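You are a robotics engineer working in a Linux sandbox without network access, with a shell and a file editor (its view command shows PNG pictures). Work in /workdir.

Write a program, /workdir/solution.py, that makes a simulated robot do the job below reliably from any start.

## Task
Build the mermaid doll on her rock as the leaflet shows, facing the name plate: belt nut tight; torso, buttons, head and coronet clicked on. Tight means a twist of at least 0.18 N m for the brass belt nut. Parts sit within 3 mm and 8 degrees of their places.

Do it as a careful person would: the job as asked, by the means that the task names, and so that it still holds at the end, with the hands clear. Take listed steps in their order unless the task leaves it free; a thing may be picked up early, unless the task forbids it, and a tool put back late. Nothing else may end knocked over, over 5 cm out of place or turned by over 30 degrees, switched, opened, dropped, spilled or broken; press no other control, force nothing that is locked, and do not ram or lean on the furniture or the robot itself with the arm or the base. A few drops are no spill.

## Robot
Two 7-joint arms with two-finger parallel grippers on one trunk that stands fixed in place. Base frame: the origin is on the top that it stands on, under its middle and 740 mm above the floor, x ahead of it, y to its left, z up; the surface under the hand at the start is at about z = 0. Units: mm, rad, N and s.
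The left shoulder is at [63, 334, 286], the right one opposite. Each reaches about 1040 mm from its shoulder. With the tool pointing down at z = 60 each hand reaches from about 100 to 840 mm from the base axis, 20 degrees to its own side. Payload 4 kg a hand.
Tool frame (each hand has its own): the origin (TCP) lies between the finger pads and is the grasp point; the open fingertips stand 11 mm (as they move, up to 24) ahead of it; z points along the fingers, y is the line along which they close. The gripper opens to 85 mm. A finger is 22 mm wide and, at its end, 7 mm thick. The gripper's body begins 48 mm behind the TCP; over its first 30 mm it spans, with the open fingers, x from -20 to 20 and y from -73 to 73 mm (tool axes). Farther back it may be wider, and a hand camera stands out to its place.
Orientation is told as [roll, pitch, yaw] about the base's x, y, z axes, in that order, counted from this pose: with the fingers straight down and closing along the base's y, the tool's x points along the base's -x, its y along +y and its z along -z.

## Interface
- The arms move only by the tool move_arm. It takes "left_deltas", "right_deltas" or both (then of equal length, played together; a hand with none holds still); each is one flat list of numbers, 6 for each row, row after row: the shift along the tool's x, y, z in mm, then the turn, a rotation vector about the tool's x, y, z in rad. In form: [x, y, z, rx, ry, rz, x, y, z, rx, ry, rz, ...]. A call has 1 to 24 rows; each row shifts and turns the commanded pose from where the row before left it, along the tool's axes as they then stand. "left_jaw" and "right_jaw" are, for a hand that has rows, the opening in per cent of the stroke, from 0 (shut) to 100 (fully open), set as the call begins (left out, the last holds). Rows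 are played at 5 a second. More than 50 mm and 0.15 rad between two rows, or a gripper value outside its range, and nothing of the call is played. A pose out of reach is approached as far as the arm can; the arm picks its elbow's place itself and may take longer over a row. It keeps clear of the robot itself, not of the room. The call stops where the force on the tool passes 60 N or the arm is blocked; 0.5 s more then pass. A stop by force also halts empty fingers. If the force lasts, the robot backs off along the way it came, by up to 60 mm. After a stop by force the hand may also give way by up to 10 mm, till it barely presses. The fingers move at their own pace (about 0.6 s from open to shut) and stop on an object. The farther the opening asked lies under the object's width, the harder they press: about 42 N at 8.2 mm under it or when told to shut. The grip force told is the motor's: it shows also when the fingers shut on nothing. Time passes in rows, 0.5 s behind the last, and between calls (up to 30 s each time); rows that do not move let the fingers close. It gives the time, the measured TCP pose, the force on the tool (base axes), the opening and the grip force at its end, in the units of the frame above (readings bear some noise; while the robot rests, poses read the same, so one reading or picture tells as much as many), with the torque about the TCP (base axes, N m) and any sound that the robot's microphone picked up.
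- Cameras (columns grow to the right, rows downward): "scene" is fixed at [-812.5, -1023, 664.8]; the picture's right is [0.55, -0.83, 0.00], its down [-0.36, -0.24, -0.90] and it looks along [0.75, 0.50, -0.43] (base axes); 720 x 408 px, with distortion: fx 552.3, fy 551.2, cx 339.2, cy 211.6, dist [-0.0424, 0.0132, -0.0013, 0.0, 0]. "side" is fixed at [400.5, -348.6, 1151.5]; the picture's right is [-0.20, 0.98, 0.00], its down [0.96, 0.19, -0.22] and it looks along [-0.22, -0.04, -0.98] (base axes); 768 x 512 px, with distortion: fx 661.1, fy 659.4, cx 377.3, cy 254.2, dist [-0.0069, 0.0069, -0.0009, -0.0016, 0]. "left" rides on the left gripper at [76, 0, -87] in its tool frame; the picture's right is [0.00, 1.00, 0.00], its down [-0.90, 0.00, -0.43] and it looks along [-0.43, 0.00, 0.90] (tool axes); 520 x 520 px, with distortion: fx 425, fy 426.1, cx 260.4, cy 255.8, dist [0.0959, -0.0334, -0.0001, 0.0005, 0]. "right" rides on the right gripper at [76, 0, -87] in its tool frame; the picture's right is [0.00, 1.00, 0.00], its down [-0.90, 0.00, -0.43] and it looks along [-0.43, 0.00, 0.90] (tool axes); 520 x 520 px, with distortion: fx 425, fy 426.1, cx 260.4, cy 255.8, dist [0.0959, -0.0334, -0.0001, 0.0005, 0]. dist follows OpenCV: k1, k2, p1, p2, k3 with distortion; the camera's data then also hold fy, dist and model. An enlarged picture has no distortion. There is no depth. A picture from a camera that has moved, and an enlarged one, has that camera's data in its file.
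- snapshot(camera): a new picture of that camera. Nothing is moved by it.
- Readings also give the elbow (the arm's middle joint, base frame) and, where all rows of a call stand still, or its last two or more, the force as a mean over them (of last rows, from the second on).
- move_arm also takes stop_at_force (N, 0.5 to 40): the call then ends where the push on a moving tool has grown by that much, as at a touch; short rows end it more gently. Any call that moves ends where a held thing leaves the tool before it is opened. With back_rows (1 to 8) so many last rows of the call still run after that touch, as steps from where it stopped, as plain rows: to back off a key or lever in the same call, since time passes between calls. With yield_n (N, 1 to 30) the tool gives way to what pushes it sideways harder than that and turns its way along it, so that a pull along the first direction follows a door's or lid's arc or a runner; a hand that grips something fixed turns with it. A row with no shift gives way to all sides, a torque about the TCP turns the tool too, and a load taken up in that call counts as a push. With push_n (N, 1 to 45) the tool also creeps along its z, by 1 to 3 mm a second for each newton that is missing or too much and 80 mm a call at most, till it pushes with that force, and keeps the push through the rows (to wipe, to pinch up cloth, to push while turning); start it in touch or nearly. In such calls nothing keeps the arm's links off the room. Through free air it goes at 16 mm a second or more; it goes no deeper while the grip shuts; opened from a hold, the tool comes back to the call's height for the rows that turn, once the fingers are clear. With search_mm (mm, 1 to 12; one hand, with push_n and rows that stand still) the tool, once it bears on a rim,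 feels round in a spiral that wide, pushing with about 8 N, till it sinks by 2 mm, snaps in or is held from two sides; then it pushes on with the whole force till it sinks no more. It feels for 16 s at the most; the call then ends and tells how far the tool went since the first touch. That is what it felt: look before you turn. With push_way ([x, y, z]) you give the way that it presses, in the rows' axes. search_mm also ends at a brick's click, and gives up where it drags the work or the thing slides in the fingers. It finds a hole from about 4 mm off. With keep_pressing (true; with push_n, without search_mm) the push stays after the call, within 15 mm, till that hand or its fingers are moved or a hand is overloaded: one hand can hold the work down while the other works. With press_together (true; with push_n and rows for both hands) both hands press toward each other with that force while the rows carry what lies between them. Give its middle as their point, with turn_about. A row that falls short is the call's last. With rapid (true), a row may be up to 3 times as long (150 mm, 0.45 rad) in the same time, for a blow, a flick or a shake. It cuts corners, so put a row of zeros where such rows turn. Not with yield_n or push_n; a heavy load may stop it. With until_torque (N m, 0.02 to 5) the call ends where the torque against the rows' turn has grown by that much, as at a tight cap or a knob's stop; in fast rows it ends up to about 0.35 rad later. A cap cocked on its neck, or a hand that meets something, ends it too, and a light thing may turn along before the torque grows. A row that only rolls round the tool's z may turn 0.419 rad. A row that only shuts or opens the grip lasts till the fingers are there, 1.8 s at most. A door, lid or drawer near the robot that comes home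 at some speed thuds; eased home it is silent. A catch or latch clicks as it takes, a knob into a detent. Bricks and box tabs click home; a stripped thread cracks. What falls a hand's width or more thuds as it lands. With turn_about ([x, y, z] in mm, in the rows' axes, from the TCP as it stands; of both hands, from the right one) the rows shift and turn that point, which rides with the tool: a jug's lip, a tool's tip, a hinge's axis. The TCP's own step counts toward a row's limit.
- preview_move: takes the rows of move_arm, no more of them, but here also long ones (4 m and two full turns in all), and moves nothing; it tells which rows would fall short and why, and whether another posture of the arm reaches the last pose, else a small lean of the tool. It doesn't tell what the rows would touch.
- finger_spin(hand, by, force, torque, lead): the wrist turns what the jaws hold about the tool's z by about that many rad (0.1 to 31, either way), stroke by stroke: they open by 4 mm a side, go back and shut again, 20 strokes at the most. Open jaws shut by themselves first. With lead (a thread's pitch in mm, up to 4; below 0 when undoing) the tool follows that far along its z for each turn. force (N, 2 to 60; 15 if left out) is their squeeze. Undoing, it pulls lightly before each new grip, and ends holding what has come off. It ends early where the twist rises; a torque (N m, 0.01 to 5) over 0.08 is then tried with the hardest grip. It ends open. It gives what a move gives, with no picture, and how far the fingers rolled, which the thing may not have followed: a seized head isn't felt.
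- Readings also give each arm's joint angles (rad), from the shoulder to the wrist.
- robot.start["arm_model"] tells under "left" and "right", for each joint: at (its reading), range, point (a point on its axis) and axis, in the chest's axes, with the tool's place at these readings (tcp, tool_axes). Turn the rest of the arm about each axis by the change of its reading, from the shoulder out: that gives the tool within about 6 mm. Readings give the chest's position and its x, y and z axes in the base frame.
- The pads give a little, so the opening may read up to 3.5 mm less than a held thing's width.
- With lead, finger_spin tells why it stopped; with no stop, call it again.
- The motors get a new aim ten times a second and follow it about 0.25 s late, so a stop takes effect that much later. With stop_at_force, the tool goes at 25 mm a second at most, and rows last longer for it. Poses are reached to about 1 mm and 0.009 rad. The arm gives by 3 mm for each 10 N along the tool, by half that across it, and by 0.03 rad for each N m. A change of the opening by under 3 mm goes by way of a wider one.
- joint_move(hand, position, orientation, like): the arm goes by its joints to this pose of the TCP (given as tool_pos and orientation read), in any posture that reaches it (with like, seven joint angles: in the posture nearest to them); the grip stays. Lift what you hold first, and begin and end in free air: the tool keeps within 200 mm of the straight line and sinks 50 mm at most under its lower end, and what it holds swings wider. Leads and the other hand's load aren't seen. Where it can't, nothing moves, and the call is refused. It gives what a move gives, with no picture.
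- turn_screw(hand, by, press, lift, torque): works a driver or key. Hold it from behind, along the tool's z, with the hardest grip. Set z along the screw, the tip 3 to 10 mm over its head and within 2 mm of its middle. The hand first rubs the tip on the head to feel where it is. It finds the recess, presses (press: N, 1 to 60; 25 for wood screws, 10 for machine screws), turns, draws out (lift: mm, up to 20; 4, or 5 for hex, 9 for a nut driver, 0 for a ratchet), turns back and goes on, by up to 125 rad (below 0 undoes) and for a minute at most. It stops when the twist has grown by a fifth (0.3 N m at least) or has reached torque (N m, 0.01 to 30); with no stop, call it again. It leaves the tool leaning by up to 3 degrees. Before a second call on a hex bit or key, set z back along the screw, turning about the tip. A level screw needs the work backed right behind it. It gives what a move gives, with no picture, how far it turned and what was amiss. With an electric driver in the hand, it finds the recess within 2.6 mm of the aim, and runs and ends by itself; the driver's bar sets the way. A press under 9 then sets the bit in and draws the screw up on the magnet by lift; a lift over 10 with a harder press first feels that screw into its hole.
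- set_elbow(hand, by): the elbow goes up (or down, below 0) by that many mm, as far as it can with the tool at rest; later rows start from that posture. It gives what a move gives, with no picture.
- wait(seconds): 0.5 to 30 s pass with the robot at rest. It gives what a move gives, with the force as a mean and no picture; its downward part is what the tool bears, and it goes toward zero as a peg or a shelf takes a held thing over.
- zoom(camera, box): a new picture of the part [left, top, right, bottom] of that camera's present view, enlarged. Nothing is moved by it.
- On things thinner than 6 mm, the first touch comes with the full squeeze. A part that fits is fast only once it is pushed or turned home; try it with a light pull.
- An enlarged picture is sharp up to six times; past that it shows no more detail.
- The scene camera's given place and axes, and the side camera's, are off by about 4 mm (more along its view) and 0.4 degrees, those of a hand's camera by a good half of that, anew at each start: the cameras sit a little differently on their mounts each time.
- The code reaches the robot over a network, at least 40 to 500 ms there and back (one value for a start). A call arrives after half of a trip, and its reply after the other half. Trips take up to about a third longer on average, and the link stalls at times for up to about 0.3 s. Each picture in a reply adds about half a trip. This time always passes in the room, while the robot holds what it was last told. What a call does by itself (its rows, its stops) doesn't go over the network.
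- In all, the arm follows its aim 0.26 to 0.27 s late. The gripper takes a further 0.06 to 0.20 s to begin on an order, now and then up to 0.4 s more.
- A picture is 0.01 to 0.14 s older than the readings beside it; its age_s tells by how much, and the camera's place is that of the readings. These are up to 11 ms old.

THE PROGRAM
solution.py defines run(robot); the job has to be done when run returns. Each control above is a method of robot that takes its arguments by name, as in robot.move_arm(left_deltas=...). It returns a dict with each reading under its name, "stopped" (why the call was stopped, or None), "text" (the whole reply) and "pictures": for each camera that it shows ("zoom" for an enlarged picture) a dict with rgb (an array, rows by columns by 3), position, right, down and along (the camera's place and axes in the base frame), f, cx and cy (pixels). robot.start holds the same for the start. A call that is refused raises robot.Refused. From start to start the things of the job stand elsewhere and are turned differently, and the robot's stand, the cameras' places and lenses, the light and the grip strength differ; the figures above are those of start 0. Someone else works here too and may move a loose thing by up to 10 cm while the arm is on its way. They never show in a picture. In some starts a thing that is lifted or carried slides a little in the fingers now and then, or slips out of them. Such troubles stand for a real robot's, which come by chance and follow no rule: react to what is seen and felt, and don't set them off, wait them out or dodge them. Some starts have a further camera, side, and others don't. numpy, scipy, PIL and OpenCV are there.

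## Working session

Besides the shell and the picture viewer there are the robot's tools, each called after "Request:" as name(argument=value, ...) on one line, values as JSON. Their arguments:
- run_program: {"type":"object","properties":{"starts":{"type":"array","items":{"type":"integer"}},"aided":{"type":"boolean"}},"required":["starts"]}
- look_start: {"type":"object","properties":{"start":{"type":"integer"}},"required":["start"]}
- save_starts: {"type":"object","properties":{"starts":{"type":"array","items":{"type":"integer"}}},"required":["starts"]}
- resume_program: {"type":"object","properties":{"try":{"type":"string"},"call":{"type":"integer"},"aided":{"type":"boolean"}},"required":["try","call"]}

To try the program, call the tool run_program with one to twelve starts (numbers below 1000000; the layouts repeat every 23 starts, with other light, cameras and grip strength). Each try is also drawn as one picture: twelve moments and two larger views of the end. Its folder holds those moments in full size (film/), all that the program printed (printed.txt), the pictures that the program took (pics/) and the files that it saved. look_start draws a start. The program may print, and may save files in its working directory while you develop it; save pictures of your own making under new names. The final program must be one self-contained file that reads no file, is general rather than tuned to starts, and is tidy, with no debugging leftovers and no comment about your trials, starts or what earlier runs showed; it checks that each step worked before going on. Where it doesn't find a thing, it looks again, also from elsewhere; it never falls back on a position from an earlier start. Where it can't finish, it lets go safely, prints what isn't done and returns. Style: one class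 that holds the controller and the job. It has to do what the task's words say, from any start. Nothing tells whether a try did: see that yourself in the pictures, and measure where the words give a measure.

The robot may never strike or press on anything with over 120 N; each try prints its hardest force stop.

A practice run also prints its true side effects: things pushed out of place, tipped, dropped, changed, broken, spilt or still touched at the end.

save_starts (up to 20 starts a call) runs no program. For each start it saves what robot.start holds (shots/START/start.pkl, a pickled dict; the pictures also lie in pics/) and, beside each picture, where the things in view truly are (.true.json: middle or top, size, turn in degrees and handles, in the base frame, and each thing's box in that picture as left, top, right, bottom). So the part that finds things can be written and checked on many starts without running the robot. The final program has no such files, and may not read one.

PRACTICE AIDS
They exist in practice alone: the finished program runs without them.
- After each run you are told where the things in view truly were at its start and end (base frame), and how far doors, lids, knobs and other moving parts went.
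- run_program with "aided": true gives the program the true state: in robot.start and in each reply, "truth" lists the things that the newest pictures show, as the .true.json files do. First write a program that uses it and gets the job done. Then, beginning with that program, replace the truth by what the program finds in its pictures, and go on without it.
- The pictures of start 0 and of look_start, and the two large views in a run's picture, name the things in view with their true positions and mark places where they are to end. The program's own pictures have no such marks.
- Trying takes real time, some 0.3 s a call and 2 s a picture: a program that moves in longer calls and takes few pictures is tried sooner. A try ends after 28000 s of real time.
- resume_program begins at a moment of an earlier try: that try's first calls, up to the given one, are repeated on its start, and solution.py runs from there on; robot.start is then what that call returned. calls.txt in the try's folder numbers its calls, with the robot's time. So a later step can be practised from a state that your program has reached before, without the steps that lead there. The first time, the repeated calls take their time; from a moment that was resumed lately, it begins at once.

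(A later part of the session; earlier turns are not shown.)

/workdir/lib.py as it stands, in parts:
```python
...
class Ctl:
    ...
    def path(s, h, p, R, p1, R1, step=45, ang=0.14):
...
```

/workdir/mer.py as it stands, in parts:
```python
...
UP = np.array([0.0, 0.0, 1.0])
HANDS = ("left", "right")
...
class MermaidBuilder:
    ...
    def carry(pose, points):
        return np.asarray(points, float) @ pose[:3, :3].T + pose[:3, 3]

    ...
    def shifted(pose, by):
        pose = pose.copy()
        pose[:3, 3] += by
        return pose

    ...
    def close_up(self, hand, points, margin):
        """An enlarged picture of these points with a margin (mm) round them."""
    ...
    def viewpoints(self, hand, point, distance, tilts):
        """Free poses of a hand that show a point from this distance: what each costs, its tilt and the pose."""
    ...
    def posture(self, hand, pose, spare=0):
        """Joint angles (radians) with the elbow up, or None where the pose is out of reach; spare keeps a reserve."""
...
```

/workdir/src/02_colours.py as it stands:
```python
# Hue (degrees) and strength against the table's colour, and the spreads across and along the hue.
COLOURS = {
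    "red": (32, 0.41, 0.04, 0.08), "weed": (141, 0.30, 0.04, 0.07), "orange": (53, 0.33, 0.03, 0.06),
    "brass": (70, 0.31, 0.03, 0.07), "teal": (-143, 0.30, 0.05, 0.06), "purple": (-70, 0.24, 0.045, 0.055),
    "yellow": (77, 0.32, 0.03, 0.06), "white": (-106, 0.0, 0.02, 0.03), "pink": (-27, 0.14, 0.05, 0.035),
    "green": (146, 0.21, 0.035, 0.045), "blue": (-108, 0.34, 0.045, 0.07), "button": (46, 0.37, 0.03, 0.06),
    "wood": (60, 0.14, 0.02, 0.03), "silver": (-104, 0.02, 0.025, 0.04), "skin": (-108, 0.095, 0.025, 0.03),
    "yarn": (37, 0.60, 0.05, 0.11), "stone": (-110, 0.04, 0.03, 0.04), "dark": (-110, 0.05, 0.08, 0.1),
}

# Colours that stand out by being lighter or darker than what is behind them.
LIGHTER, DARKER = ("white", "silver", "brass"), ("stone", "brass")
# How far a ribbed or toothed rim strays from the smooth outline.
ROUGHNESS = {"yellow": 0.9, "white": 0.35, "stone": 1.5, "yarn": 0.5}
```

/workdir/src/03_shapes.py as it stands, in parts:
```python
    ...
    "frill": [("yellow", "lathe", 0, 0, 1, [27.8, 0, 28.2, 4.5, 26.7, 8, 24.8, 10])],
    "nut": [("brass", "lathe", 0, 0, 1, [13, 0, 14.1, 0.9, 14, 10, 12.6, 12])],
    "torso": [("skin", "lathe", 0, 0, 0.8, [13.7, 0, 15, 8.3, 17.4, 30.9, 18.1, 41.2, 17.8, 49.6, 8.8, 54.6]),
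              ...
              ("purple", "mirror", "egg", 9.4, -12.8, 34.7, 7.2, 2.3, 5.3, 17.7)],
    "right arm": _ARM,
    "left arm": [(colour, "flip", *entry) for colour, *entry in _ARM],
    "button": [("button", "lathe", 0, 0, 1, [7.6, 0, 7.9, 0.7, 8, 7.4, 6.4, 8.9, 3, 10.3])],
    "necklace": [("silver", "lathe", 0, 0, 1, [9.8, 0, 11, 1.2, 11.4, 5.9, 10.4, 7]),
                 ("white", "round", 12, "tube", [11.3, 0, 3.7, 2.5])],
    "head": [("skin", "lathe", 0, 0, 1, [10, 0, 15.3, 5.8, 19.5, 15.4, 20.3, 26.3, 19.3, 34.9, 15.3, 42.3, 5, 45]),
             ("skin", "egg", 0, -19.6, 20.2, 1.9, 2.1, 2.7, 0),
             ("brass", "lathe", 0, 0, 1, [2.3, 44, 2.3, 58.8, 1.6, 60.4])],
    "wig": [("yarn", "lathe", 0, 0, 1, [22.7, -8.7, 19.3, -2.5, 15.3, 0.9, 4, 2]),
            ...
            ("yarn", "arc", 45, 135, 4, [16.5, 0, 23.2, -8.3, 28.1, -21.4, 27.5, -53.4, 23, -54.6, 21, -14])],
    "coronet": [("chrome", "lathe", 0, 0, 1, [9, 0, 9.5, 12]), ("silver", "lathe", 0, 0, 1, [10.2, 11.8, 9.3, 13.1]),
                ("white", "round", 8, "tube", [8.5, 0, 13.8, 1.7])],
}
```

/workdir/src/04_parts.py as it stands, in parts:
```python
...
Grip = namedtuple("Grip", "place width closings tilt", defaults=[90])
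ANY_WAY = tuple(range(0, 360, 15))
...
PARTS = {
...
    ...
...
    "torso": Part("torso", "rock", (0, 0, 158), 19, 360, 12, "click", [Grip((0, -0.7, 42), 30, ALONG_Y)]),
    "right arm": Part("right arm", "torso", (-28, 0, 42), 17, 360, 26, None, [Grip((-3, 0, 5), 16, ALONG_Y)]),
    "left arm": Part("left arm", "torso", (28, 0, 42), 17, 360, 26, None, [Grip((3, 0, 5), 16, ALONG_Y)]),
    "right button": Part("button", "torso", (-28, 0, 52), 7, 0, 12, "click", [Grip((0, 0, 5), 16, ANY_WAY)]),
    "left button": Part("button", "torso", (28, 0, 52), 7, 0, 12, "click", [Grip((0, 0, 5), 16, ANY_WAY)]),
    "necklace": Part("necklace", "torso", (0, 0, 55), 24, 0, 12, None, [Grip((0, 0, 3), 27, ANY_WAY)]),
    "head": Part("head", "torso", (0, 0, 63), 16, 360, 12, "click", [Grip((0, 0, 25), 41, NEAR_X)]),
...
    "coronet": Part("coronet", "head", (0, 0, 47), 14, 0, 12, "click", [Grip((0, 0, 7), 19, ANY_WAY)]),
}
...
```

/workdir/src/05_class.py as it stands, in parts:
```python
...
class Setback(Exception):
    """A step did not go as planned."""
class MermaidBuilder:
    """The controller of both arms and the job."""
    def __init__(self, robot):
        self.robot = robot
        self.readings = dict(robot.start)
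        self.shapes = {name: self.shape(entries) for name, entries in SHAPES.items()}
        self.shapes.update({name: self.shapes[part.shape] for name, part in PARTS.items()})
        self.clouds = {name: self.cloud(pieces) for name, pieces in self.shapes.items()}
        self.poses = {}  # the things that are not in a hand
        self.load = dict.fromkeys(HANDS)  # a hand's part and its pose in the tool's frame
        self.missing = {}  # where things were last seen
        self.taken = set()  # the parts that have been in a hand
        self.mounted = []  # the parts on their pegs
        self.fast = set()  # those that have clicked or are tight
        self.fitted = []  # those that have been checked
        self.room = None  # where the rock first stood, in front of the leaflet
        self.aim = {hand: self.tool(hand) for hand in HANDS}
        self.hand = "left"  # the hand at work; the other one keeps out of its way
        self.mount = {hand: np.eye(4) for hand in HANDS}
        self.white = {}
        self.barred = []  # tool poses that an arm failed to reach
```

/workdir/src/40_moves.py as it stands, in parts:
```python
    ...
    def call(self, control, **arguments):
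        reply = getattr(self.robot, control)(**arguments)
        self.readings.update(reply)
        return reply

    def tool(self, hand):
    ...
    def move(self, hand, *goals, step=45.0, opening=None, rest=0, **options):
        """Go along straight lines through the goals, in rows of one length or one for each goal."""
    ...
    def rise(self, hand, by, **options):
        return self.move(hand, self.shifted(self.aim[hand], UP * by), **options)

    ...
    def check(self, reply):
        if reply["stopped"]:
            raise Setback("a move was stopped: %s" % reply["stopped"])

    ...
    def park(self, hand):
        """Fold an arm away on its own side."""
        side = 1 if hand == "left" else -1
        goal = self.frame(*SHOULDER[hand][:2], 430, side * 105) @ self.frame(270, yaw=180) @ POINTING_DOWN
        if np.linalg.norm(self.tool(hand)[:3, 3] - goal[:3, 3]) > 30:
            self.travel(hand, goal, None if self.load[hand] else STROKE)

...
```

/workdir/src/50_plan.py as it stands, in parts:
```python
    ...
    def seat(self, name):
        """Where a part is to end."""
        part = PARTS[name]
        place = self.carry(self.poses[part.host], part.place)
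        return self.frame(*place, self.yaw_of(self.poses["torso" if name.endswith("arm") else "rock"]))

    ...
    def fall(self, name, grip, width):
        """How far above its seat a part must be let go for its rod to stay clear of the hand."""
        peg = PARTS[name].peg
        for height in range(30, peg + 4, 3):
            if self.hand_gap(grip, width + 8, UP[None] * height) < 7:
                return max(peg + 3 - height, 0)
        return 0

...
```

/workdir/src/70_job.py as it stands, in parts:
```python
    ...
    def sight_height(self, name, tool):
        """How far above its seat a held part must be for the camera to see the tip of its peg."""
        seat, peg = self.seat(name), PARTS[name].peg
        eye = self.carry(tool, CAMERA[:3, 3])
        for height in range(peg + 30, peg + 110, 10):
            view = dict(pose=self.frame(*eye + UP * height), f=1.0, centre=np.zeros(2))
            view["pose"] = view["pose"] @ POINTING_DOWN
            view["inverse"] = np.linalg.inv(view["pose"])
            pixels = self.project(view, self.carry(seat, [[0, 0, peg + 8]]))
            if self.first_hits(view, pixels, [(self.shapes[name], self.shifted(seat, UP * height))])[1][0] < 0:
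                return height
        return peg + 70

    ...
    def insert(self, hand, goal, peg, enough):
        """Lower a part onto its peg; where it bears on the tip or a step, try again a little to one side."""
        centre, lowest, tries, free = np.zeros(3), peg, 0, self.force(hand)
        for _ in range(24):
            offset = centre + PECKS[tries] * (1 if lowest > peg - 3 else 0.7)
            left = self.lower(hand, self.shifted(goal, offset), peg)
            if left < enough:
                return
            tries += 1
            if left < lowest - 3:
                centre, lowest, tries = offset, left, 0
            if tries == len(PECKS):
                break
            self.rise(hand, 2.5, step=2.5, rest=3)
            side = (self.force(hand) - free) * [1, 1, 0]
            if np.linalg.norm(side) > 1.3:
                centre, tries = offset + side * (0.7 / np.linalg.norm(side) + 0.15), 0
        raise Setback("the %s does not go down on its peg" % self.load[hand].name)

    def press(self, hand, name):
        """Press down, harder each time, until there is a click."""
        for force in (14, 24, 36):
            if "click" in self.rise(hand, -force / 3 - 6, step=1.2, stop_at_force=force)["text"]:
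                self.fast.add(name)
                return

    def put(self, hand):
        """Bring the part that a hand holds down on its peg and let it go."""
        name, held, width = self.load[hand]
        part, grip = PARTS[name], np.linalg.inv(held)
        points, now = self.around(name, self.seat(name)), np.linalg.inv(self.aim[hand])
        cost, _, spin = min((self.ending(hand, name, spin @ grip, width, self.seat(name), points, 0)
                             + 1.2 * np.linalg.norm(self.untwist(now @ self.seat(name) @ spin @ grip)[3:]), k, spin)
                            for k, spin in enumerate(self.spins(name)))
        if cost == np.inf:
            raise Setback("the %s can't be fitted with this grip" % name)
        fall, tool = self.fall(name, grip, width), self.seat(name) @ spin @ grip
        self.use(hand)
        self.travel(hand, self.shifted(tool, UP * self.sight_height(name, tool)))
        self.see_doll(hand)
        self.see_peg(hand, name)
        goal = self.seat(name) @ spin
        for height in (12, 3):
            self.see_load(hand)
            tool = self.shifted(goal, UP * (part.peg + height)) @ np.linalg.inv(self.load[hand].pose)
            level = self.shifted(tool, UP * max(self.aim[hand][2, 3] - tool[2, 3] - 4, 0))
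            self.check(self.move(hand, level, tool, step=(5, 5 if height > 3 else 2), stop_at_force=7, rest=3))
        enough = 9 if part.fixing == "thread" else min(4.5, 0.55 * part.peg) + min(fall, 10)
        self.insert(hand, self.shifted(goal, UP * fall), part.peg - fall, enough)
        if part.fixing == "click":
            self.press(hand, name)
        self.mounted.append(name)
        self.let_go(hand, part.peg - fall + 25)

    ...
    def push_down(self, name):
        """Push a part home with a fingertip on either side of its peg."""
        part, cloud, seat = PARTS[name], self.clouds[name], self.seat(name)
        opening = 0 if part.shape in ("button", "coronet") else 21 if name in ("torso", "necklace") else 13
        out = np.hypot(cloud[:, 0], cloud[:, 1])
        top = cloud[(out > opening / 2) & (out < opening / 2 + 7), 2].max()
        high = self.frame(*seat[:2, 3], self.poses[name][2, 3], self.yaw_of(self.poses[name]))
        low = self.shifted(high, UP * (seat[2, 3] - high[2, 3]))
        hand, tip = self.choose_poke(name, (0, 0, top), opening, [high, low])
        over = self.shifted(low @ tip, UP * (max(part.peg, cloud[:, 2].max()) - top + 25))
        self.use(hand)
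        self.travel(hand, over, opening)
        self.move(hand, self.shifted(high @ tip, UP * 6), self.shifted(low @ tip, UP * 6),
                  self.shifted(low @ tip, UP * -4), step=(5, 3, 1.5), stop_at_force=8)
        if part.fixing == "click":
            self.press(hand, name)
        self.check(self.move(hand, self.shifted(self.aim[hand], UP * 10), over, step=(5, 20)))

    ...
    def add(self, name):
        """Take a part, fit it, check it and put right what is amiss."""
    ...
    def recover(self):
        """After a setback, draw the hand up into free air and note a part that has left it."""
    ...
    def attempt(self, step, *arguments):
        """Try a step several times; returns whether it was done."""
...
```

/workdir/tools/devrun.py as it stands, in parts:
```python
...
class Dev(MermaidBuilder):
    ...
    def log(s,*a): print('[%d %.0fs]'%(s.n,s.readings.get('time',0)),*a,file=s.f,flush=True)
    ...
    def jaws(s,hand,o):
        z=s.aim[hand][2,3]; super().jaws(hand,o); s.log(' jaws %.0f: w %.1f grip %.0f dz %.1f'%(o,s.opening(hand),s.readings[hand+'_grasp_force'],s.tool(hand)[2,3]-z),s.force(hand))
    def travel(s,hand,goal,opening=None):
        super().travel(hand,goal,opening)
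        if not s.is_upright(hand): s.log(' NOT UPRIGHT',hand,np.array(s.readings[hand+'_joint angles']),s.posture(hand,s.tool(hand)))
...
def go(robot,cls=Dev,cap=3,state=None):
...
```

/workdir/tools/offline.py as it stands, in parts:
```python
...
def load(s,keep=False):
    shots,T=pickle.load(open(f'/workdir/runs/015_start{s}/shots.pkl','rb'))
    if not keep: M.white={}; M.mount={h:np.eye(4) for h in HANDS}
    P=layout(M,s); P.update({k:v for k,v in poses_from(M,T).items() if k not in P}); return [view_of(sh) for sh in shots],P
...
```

View /tmp/g.png

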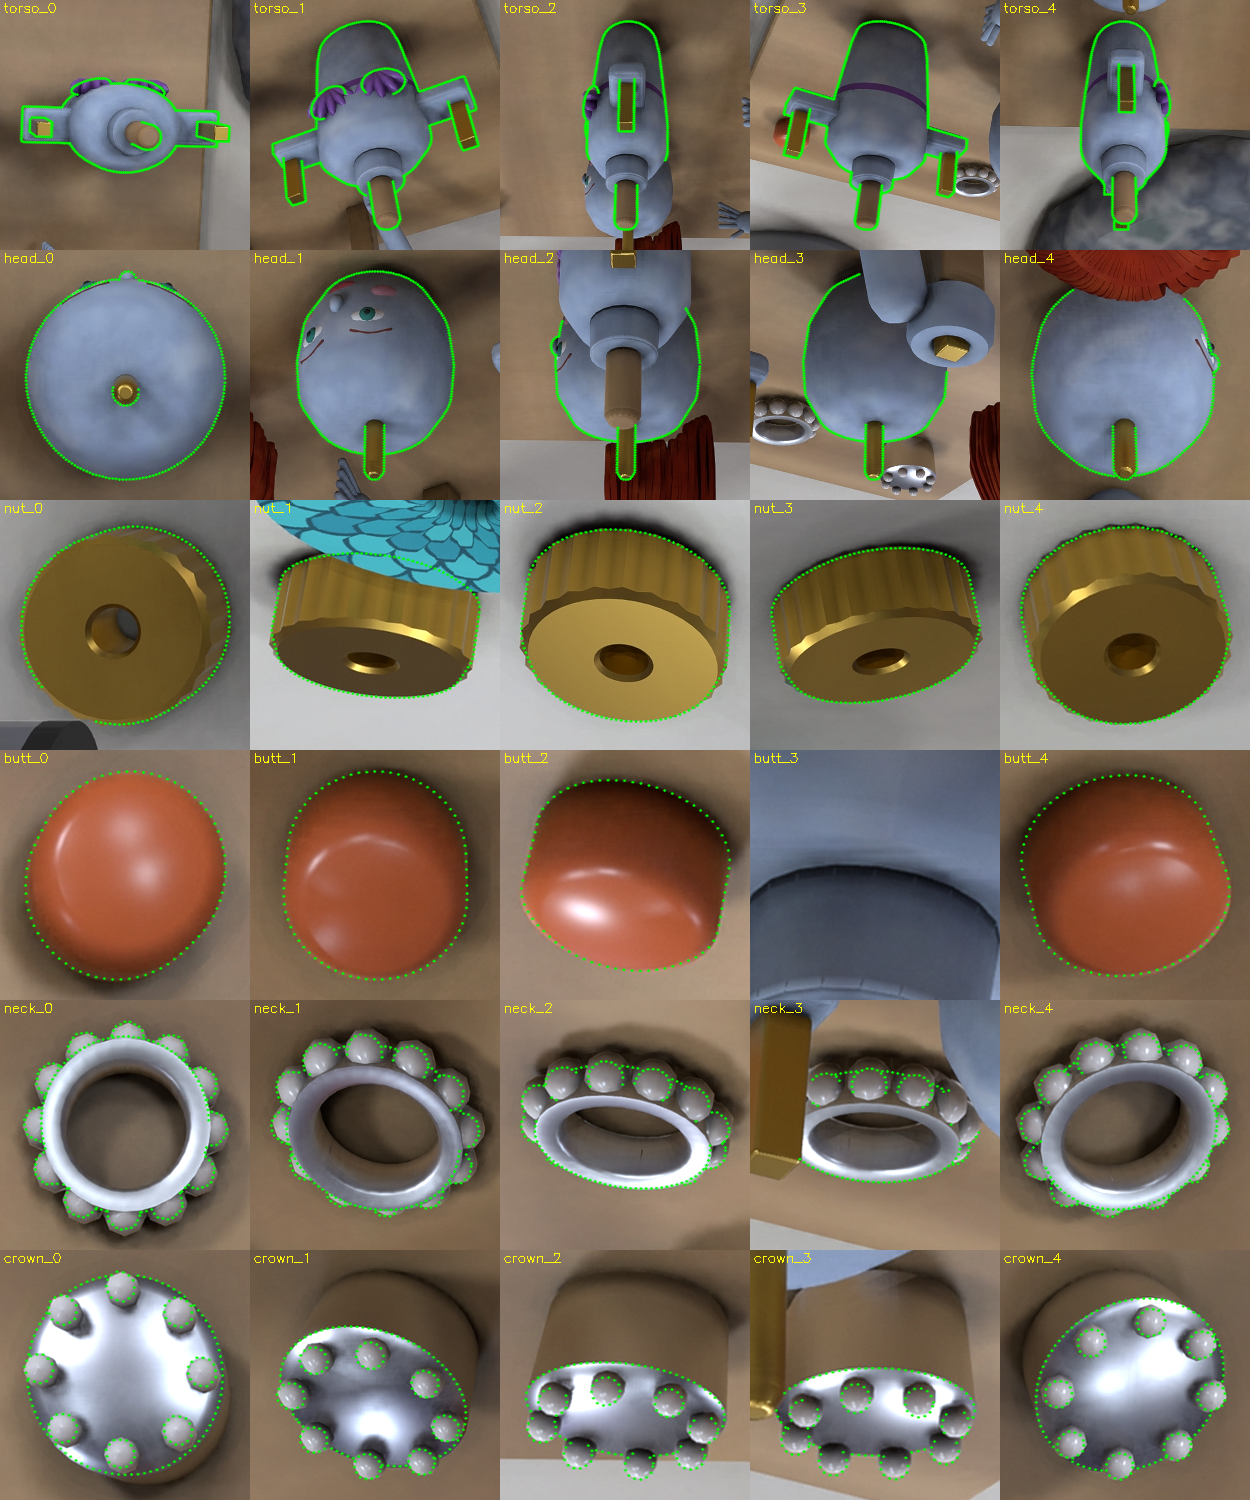

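```bash
cd /workdir && python3 - <<'E'
def sub(f,a,b,n=1):
    s=open(f).read(); assert s.count(a)>=1,(f,a); open(f,'w').write(s.replace(a,b) if n==0 else s.replace(a,b,n))
f='src/03_shapes.py'
s=open(f).read()
a=s.index('    "nut": ['); b=s.index('    "right arm": _ARM')
s=s[:a]+'''    "nut": [("gold", "lathe", 0, 0, 1, [12.7, 0, 14.2, 1, 14.2, 9.5, 12.9, 12])],
    "torso": [("skin", "lathe", 0, 0, 0.8, [13.6, 0, 14.8, 5.6, 17.6, 31.5, 18.3, 40, 18.1, 49.8, 13.7, 54.3, 8, 55.6]),
              ("skin", "lathe", 0, 0, 1, [7.5, 54, 7.3, 63.8]),
              ("skin", "mirror", "box", 15, 32.6, -5.9, 5.9, 37.8, 42.2),
              ("brass", "mirror", "box", 25.7, 30.4, -2.4, 2.4, 42, 59.6),
              ("wood", "lathe", 0, 0, 1, [3.8, 62, 3.8, 78.2, 3.2, 79.5]),
              ("purple", "mirror", "egg", 9.3, -13, 35.6, 6.7, 2.3, 5.7, 16)],
'''+s[b:]
open(f,'w').write(s)
sub(f,'''[9.8, 0, 11, 1.2, 11.4, 5.9, 10.4, 7]),
                 ("white", "round", 12, "tube", [11.3, 0, 3.7, 2.5])],''','''[10.4, 0, 11.4, 1.2, 11.4, 6.6, 10.4, 7.4]),
                 ("white", "round", 12, "tube", [11.5, 0, 3.9, 2.5])],''')
sub(f,"[10, 0, 15.3, 5.8, 19.5, 15.4, 20.3, 26.3, 19.3, 34.9, 15.3, 42.3, 5, 45]","[9.2, 0, 15.4, 5.8, 19.5, 15.2, 20.4, 25.6, 19.5, 35, 15.4, 42.4, 5, 45]")
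sub(f,"[2.3, 44, 2.3, 58.8, 1.6, 60.4]","[2.4, 44, 2.4, 59.1, 1.5, 60.7]")
sub(f,"0, -19.6, 20.2, 1.9, 2.1, 2.7, 0","0, -19.8, 20, 1.8, 2.1, 3, 0")
sub(f,'[10.2, 11.8, 9.3, 13.1]','[10.4, 11.8, 9.2, 12.8]')
sub(f,'[8.5, 0, 13.8, 1.7]','[8.6, 0, 14.2, 1.6]')
f='src/02_colours.py'
sub(f,'''"dark": (-110, 0.05, 0.08, 0.1),''','''"gold": (70, 0.31, 0.03, 0.07),''')
sub(f,'("white", "silver", "brass"), ("stone", "brass")','("white", "silver", "brass", "gold"), ("stone", "brass", "gold")')
f='src/04_parts.py'
sub(f,'(0, 0, 55), 24, 0, 12, None, [Grip((0, 0, 3), 27, ANY_WAY)]','(0, 0, 55.5), 24, 30, 12, None, [Grip((0, 0, 3), 27, (15,))]')
sub(f,'(0, 0, 63), 16, 360','(0, 0, 64), 16, 360')
sub(f,'14, 0, 12, "click", [Grip((0, 0, 7), 19, ANY_WAY)]','14, 45, 12, "click", [Grip((0, 0, 7), 19, (0, 15, 30))]')
sub(f,'(0, 0, 158), 19, 360, 12, "click", [Grip((0, -0.7, 42), 30','(0, 0, 158), 19, 360, 12, "click", [Grip((0, -0.5, 42), 29.5')
sub(f,'''(-28, 0, 42), 17''','''(-28, 0, 42.2), 17.5''')
sub(f,'''(28, 0, 42), 17''','''(28, 0, 42.2), 17.5''')
sub(f,'''(-28, 0, 52), 7,''','''(-28, 0, 52.3), 7.3,''')
sub(f,'''(28, 0, 52), 7,''','''(28, 0, 52.3), 7.3,''')
sub('src/50_plan.py',"range(30, peg + 4, 3)","range(30, int(peg) + 4, 3)")
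sub('src/70_job.py',"range(peg + 30, peg + 110, 10)","peg + np.arange(30, 110, 10)")
sub('src/05_class.py',"        self.white = {}\n","        self.white = {}\n        self.clicked = False  # whether a click has been heard since this was last cleared\n")
sub('src/40_moves.py',"        self.readings.update(reply)\n","        self.readings.update(reply)\n        self.clicked |= any(sound in str(reply.get(\"heard\")) for sound in (\"snap\", \"click\"))\n")
f='src/70_job.py'
sub(f,'''        for force in (14, 24, 36):
            if "click" in self.rise(hand, -force / 3 - 6, step=1.2, stop_at_force=force)["text"]:
                self.fast.add(name)
                return
''','''        for force in (14, 24, 36):
            if not self.clicked:
                self.rise(hand, -force / 3 - 6, step=1.2, stop_at_force=force)
        if self.clicked:
            self.fast.add(name)
''')
sub(f,"        goal = self.seat(name) @ spin\n","        goal, self.clicked = self.seat(name) @ spin, False\n")
sub(f,"            if left < enough:\n","            if left < enough or self.clicked:\n")
sub(f,'''opening = 0 if part.shape in ("button", "coronet") else 21 if name in ("torso", "necklace") else 13''','''opening = 0 if part.fixing else 21 if name == "necklace" else 13''')
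sub(f,"cloud[(out > opening / 2) & (out < opening / 2 + 7), 2]","cloud[(out >= opening / 2) & (out < opening / 2 + 9), 2]")
sub(f,"        self.travel(hand, over, opening)\n","        self.travel(hand, over, opening)\n        self.clicked = False\n")
sub(f,"        self.check(self.move(hand, self.shifted(self.aim[hand], UP * 10), over, step=(5, 20)))","        self.rise(hand, 10, step=5)\n        self.check(self.move(hand, over, step=20))")
f='tools/devrun.py'
s=open(f).read()
s+='''
class Lenient(Dev):
    """Goes on after failures and takes side pictures of the upper parts."""
    def build(s):
        if not s.fitted: s.attempt(s.survey)
        for name in PARTS:
            if name in s.fitted: continue
            s.inspections=0
            for k in range(3):
                try: s.add(name); break
                except Setback as e:
                    s.log('Setback:',e); MermaidBuilder.recover(s)
                    if 'ENOUGH' in str(e): break
            if s.load[s.hand]:
                s.log('GIVE UP holding',name)
                try: s.park(s.hand)
                except Setback: pass
                s.jaws(s.hand,85); s.load[s.hand]=None
            if name not in s.fitted:
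                print('FAILED',name); s.fitted.append(name)
                if name in ('torso','head','nut') and name not in s.mounted:
                    s.poses[name]=s.seat(name); s.mounted.append(name)
            if name in ('left button','head','coronet') and s.extra: s.pictures()
        for h in HANDS: s.attempt(s.park,h)
    extra=True
    def pictures(s):
        top=s.carry(s.poses['rock'],[0,0,225]); V=[p for c,t,p in s.viewpoints(s.hand,top,230,(15,30)) if c<6]
        if not V: return
        ang=np.array([s.posture(s.hand,p)[6] for p in V])
        for a in np.linspace(ang.min(),ang.max(),3):
            try: s.travel(s.hand,V[np.abs(ang-a).argmin()],85); s.close_up(s.hand,top[None],70); s.log(' side #%d'%s.k)
            except Setback as e: s.log('side',e)
    def inspect(s,name):
        s.inspections+=1
        if s.inspections>3: raise Setback('ENOUGH')
        return super().inspect(name)
    def search(s,*names):
        s.log(' search',names); s.until=s.readings['time']+(200 if s.tag=='survey' else 45); MermaidBuilder.search(s,*names)
    def snapshot(s,hand):
        if s.readings['time']>s.until: raise Setback('search time')
        return MermaidBuilder.snapshot(s,hand)
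'''
open(f,'w').write(s)
E
grep -n '"dark"' src/*.py; python3 build.py; cat > solution.py <<'E'
import sys; sys.path.insert(0,'/workdir/tools')
from devrun import *
def run(robot): go(robot,Lenient,cap=50)
E
(python3 tools/layouts.py 1 2 > /tmp/a.txt & python3 tools/layouts.py 7 17 22 >/tmp/b.txt; wait); cat /tmp/a.txt /tmp/b.txt
```

```text
1 urc:L/5 sta:R/10 sea:L/20 cor:L12/14 fin:R-26/28 pur:R-26/15 blu:L/8 tea:L/4 gre:L/5 fri:L/5 nut:L/4 tor:L/4 rar:L/12 lar:L/12 rbu:L/10 lbu:L/10 nec:L/10 hea:L-12/13 wig:L/8 CORONET!! 13s
2 urc:R12/19 sta:L-12/19 sea:R12/29 cor:L-26/24 fin:SLIDE L-12v/18 50>R34/30 pur:R24/16 blu:R12/15 tea:R12/15 gre:R12/15 fri:R/9 nut:R/8 tor:R/6 rar:R/13 lar:R/12 rbu:R/14 lbu:R/10 nec:R/10 hea:R-12/13 wig:R/7 CORONET!! 18s
7 urc:L/6 sta:R-12/13 sea:R-26/19 cor:R24/18 fin:SLIDE R/5 50>R-26/24 pur:R-12/13 blu:L/8 tea:L/4 gre:L/5 fri:L/4 nut:L/4 tor:L/5 rar:L/12 lar:L/12 rbu:L/13 lbu:L/17 nec:L12/22 hea:L-12/13 wig:L/8 CORONET!! 15s
17 urc:L/6 sta:R12/18 sea:R-12/18 cor:R-12/13 fin:SLIDE R/10 50>R-26/25 pur:L/13 blu:L/5 tea:L/4 gre:L/5 fri:L/4 nut:L/4 tor:L/4 rar:L/12 lar:L/12 rbu:L/16 lbu:L/12 nec:L/10 hea:L-12/13 wig:L/7 CORONET!! 13s
22 urc:R12/19 sta:L12/24 sea:R12/29 cor:L-26/25 fin:SLIDE L/5 50>R34/30 pur:R12/16 blu:R12/15 tea:R12/15 gre:R12/15 fri:R/9 nut:R/8 tor:R/6 rar:R/13 lar:R/11 rbu:R/15 lbu:R/10 nec:R/10 hea:R-12/13 wig:R/7 CORONET!! 19s
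```

```bash
cd /workdir && wc -l src/*.py && cat src/04_parts.py
```

```text
   18 src/00_head.py
    9 src/01_robot.py
   14 src/02_colours.py
   62 src/03_shapes.py
   49 src/04_parts.py
   32 src/05_class.py
  119 src/10_geometry.py
  202 src/20_fit.py
   95 src/25_look.py
   91 src/30_room.py
  180 src/40_moves.py
  135 src/50_plan.py
  148 src/60_find.py
  342 src/70_job.py
 1496 total

# A grip: the point between the pads in the part's frame, the part's width there, the turns of the line along
# which the fingers may close (0 is the part's y), and how far the hand may lean.
Grip = namedtuple("Grip", "place width closings tilt", defaults=[90])
ANY_WAY = tuple(range(0, 360, 15))
ALONG_X, ALONG_Y = (90, 270), (0, 180)
NEAR_X = tuple(turn for turn in ANY_WAY if 45 <= turn % 180 <= 135)
# A part, in the leaflet's order. host and place: where it ends; peg: how far it slides on; period: the turn that
# leaves it looking the same (0: round); tilt: how far the hand may lean while fitting it; fixing: what holds it;
# grips: the one for fitting it, then any that will do for shifting it.
Part = namedtuple("Part", "shape host place peg period tilt fixing grips")
PARTS = {
    "urchin": Part("urchin", "rock", (70, -30, 28), 10, 0, 26, None, [Grip((0, 0, 8), 30, ANY_WAY)]),
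    "starfish": Part("starfish", "rock", (-70, -30, 28), 10, 72, 12, None, [Grip((5, 0, 1.5), 40, ALONG_Y)]),
    "seaweed": Part("seaweed", "rock", (72, 22, 28), 10, 360, 26, None, [Grip((0, 0, 6), 21, ANY_WAY)]),
    "coral": Part("coral", "rock", (-72, 22, 28), 10, 360, 26, None, [Grip((0, 0, 6), 21, ANY_WAY)]),
    "fin": Part("fin", "rock", (0, 0, 28), 149, 360, 34, None,
                [Grip((0, 0, 4.2), 26, NEAR_X), Grip((0, -20.6, 5), 67, ALONG_Y, 12),
                 Grip((25, -49, 5), 30, (120, 300), 26), Grip((-25, -49, 5), 30, (60, 240), 26)]),
    "purple tail section": Part("purple", "rock", (0, 0, 40), 137, 0, 39, None, [Grip((0, 0, 19), 33, ANY_WAY)]),
    "blue tail section": Part("blue", "rock", (0, 0, 64), 113, 0, 39, None, [Grip((0, 0, 19), 42, ANY_WAY)]),
    "teal tail section": Part("teal", "rock", (0, 0, 88), 89, 0, 39, None, [Grip((0, 0, 19), 50, ANY_WAY)]),
    "green tail section": Part("green", "rock", (0, 0, 112), 65, 0, 39, None, [Grip((0, 0, 19), 54, ANY_WAY)]),
    "frill": Part("frill", "rock", (0, 0, 136), 41, 0, 12, None, [Grip((0, 0, 5), 56, ANY_WAY)]),
    "nut": Part("nut", "rock", (0, 0, 146), 31, 0, 0, "thread", [Grip((0, 0, 11), 28, ANY_WAY)]),
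    "torso": Part("torso", "rock", (0, 0, 158), 19, 360, 12, "click", [Grip((0, -0.5, 42), 29.5, ALONG_Y)]),
    "right arm": Part("right arm", "torso", (-28, 0, 42.2), 17.5, 360, 26, None, [Grip((-3, 0, 5), 16, ALONG_Y)]),
    "left arm": Part("left arm", "torso", (28, 0, 42.2), 17.5, 360, 26, None, [Grip((3, 0, 5), 16, ALONG_Y)]),
    "right button": Part("button", "torso", (-28, 0, 52.3), 7.3, 0, 12, "click", [Grip((0, 0, 5), 16, ANY_WAY)]),
    "left button": Part("button", "torso", (28, 0, 52.3), 7.3, 0, 12, "click", [Grip((0, 0, 5), 16, ANY_WAY)]),
    "necklace": Part("necklace", "torso", (0, 0, 55.5), 24, 30, 12, None, [Grip((0, 0, 3), 27, (15,))]),
    "head": Part("head", "torso", (0, 0, 64), 16, 360, 12, "click", [Grip((0, 0, 25), 41, NEAR_X)]),
    "wig": Part("wig", "head", (0, 0, 45), 16, 360, 26, None, [Grip((0, 0, -19), 56, ALONG_X)]),
    "coronet": Part("coronet", "head", (0, 0, 47), 14, 45, 12, "click", [Grip((0, 0, 7), 19, (0, 15, 30))]),
}
# Where the parts that come on the tray lie in its frame.
ON_TRAY = {
    "torso": (-66.5, 0, 8), "head": (0, 0, 8), "wig": (62.7, 0, 75), "right arm": (-34.6, 89.5, 76),
    "left arm": (24.4, 89.5, 76), "right button": (-82, -84.6, 8), "left button": (-42.8, -84.6, 8),
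    "necklace": (10.2, -84.6, 8), "coronet": (62.7, -84.6, 8),
}
TILTS = (0, -12, 12, -26, 24, -32, 34, -38, 39)
SEEN = 0.33  # the least score of a fit that counts as seeing a thing
SEATED = 2.7  # the most that a part may be measured above its seat
NUT_TORQUE = 0.25
# Where round its aim a part is tried that bears on the tip of its peg.
PECKS = [radius * np.array([np.cos(turn), np.sin(turn), 0]) for radius, count in ((0, 1), (1.4, 6), (2.6, 8))
         for turn in np.arange(count) * 2 * np.pi / count]
```

```bash
cd /workdir && cat src/50_plan.py
```

```text
    # ------------------------------------------------------------------ choosing a grip

    def grips(self, name, tilt, every=False):
        """Poses of the tool in a part's frame, each with the part's width; a tilt above 0 lowers the camera's side."""
        sin, cos = np.sin(np.radians(abs(tilt))), np.cos(np.radians(tilt))
        cloud = self.clouds[name]
        for (x, y, z), width, closings, most in PARTS[name].grips[:None if every else 1]:
            floor = min(0.5 * z - 1.5, 1.2) if z > 0 else -np.inf
            corner = z - 11 * sin - 8 * cos
            cross = min(8 * sin / cos + max(floor - corner, 0) * sin, 5.5) if abs(z) > 4 else min(0.5 * abs(tilt), 7.5)
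            for closing in closings if abs(tilt) <= most else ():
                tip = self.frame(x, y, max(corner, floor) + (11 - cross) * sin, closing, -tilt) @ POINTING_DOWN
                grip = tip @ self.frame(-np.sign(tilt) * cross, 0, -self.fingertip(width))
                if self.hand_gap(grip, width, cloud) > -0.75:
                    yield grip, width

    def seat(self, name):
        """Where a part is to end."""
        part = PARTS[name]
        place = self.carry(self.poses[part.host], part.place)
        return self.frame(*place, self.yaw_of(self.poses["torso" if name.endswith("arm") else "rock"]))

    def strain(self, hand, pose):
        """A cost for coming near the ends of the joints' ranges."""
        angles = np.abs(self.posture(hand, pose))
        return 25 * np.maximum([angles[6] - 2.4, angles[5] - 1.8, 0.3 - angles[5], angles[3] - 2.25, 0.7 - angles[3],
                                angles[4] - 1.1, angles[0] - 1.7], 0).sum()

    def is_barred(self, hand, pose):
        return any(other == hand and np.linalg.norm(barred[:2, 3] - pose[:2, 3]) < 25
                   and np.linalg.norm(barred[:3, :3] - pose[:3, :3]) < 0.5 for other, barred in self.barred)

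    def awkwardness(self, hand, pose, opening, rise, points, spare=1):
        """What it costs to come straight down to a pose from so far above it."""
        if spare and self.is_barred(hand, pose):
            return np.inf
        least = np.inf
        for height in np.linspace(0, rise, 2 + int(rise / 45)):
            least = min(least, self.gap(hand, self.shifted(pose, UP * height), opening, points, spare))
            if least < (2.3 if spare else -2):
                return np.inf
        return 60 / max(least, 0.3) + self.strain(hand, pose)

    def fall(self, name, grip, width):
        """How far above its seat a part must be let go for its rod to stay clear of the hand."""
        peg = PARTS[name].peg
        for height in range(30, int(peg) + 4, 3):
            if self.hand_gap(grip, width + 8, UP[None] * height) < 7:
                return max(peg + 3 - height, 0)
        return 0

    def around(self, name, pose):
        """Points on the other things near a part at this pose, without the peg that goes through it."""
        points = self.obstacles(name)
        out = np.linalg.norm(points[:, :2] - pose[:2, 3], axis=1)
        return points[(out > 4) & (out < 330)]

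    def spins(self, name):
        """The turns about its own axis that leave a part looking the same."""
        return [self.frame(yaw=turn) for turn in range(0, 360, PARTS[name].period or 15)]

    def ending(self, hand, name, grip, width, goal, points, spare=1):
        """What it costs to bring a part, gripped so, down on its peg."""
        fall = self.fall(name, grip, width)
        return (self.awkwardness(hand, self.shifted(goal @ grip, UP * fall), width + 8, PARTS[name].peg - fall + 40,
                                 points, spare) + fall * (0.4 if PARTS[name].period else 0.02))

    def takes(self, name, pose, hand, tilt, every=False):
        """The ways for a hand at this tilt to take a part that lies at this pose."""
        points = self.around(name, pose)
        for grip, width in self.grips(name, tilt, every):
            for spin in self.spins(name) if PARTS[name].period else [np.eye(4)]:
                cost = self.awkwardness(hand, pose @ spin @ grip, width + 12, 70, points)
                if cost < np.inf:
                    cost += 0.35 * abs(tilt) + 3 * (tilt > 0) + 3 * (hand != self.hand)
                    yield Choice(cost + 8 * (width != PARTS[name].grips[0].width), hand, spin @ grip, width)

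    def choose(self, name, pose):
        """The best way to take a part from this pose and fit it with the same grip, or None."""
        goal, best = self.seat(name), None
        points = self.around(name, goal)
        for tilt, hand in itertools.product(TILTS, HANDS):
            if abs(tilt) > PARTS[name].tilt or best and 0.35 * abs(tilt) + 4 > best.cost:
                continue
            endings = {}
            for choice, spin in itertools.product(self.takes(name, pose, hand, tilt), self.spins(name)):
                key = (choice.width, *(spin @ choice.grip)[:3, 1].round(2) + 0.0)
                if key not in endings:
                    endings[key] = self.ending(hand, name, spin @ choice.grip, choice.width, goal, points)
                swing = abs(self.wrap(self.yaw_of(goal @ spin) - self.yaw_of(pose)))
                cost = choice.cost + endings[key] + 0.02 * swing
                if cost < (best.cost if best else np.inf):
                    best = choice._replace(cost=cost)
        return best

    def clearance(self, name, pose, points):
        """The least level distance of a part at this pose from other things and from the room."""
        own = self.carry(pose, self.clouds[name])
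        low = points[points[:, 2] < own[:, 2].max() + 10]
        return min(self.room_gap(own), cKDTree(own[:, :2]).query(low[:, :2], distance_upper_bound=60)[0].min(initial=60))

    def choose_slide(self, name):
        """A grip with which a part can be slid over the table to a handier place, and that place."""
        pose, points = self.poses[name], self.around(name, self.poses[name])
        takes = sorted((choice for tilt, hand in itertools.product(TILTS, HANDS)
                        for choice in self.takes(name, pose, hand, tilt, True)), key=lambda choice: choice.cost)
        least = min(self.clearance(name, pose, points) - 0.5, 6)
        for length in (50, 90, 130, 170):
            found = []
            for heading in np.radians(np.arange(0, 360, 20)):
                way = self.line(pose, self.shifted(pose, length * np.r_[np.cos(heading), np.sin(heading), 0]), 10)
                if all(self.clearance(name, step, points) > least for step in way[1:]):
                    found.append((self.clearance(name, way[-1], points), heading, way))
            for _, _, way in sorted(found, reverse=True)[:6]:
                choice = next((choice for choice in takes if all(
                    self.gap(choice.hand, step @ choice.grip, choice.width + 12, points) > 2 for step in way)), None)
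                after = choice and self.choose(name, way[-1])
                if after and after.cost < 36:
                    return choice, way[-1]
        return None, None

    def choose_poke(self, name, place, opening, poses, clear=-np.inf, tilts=TILTS):
        """The handiest hand, and tool pose in a part's frame, that keep the fingertips at a place at these poses."""
        points, best = self.obstacles(name), Choice(np.inf, None, None, opening)
        for tilt, heading, hand in itertools.product(tilts, ANY_WAY, HANDS):
            cost = 0.35 * abs(tilt) + 3 * (hand != self.hand)
            tip = self.frame(*place, heading, -tilt) @ POINTING_DOWN
            tip = tip @ self.frame(-7 * np.sign(tilt), 0, -self.fingertip(opening))
            if cost + 2 * len(poses) < best.cost and self.hand_gap(tip, opening, self.clouds[name]) > clear:
                cost += sum(self.awkwardness(hand, pose @ tip, opening, 45, points) for pose in poses)
                if cost < best.cost:
                    best = Choice(cost, hand, tip, opening)
        if best.hand is None:
            raise Setback("the fingertips can't get at the %s" % name)
        return best.hand, best.grip
```

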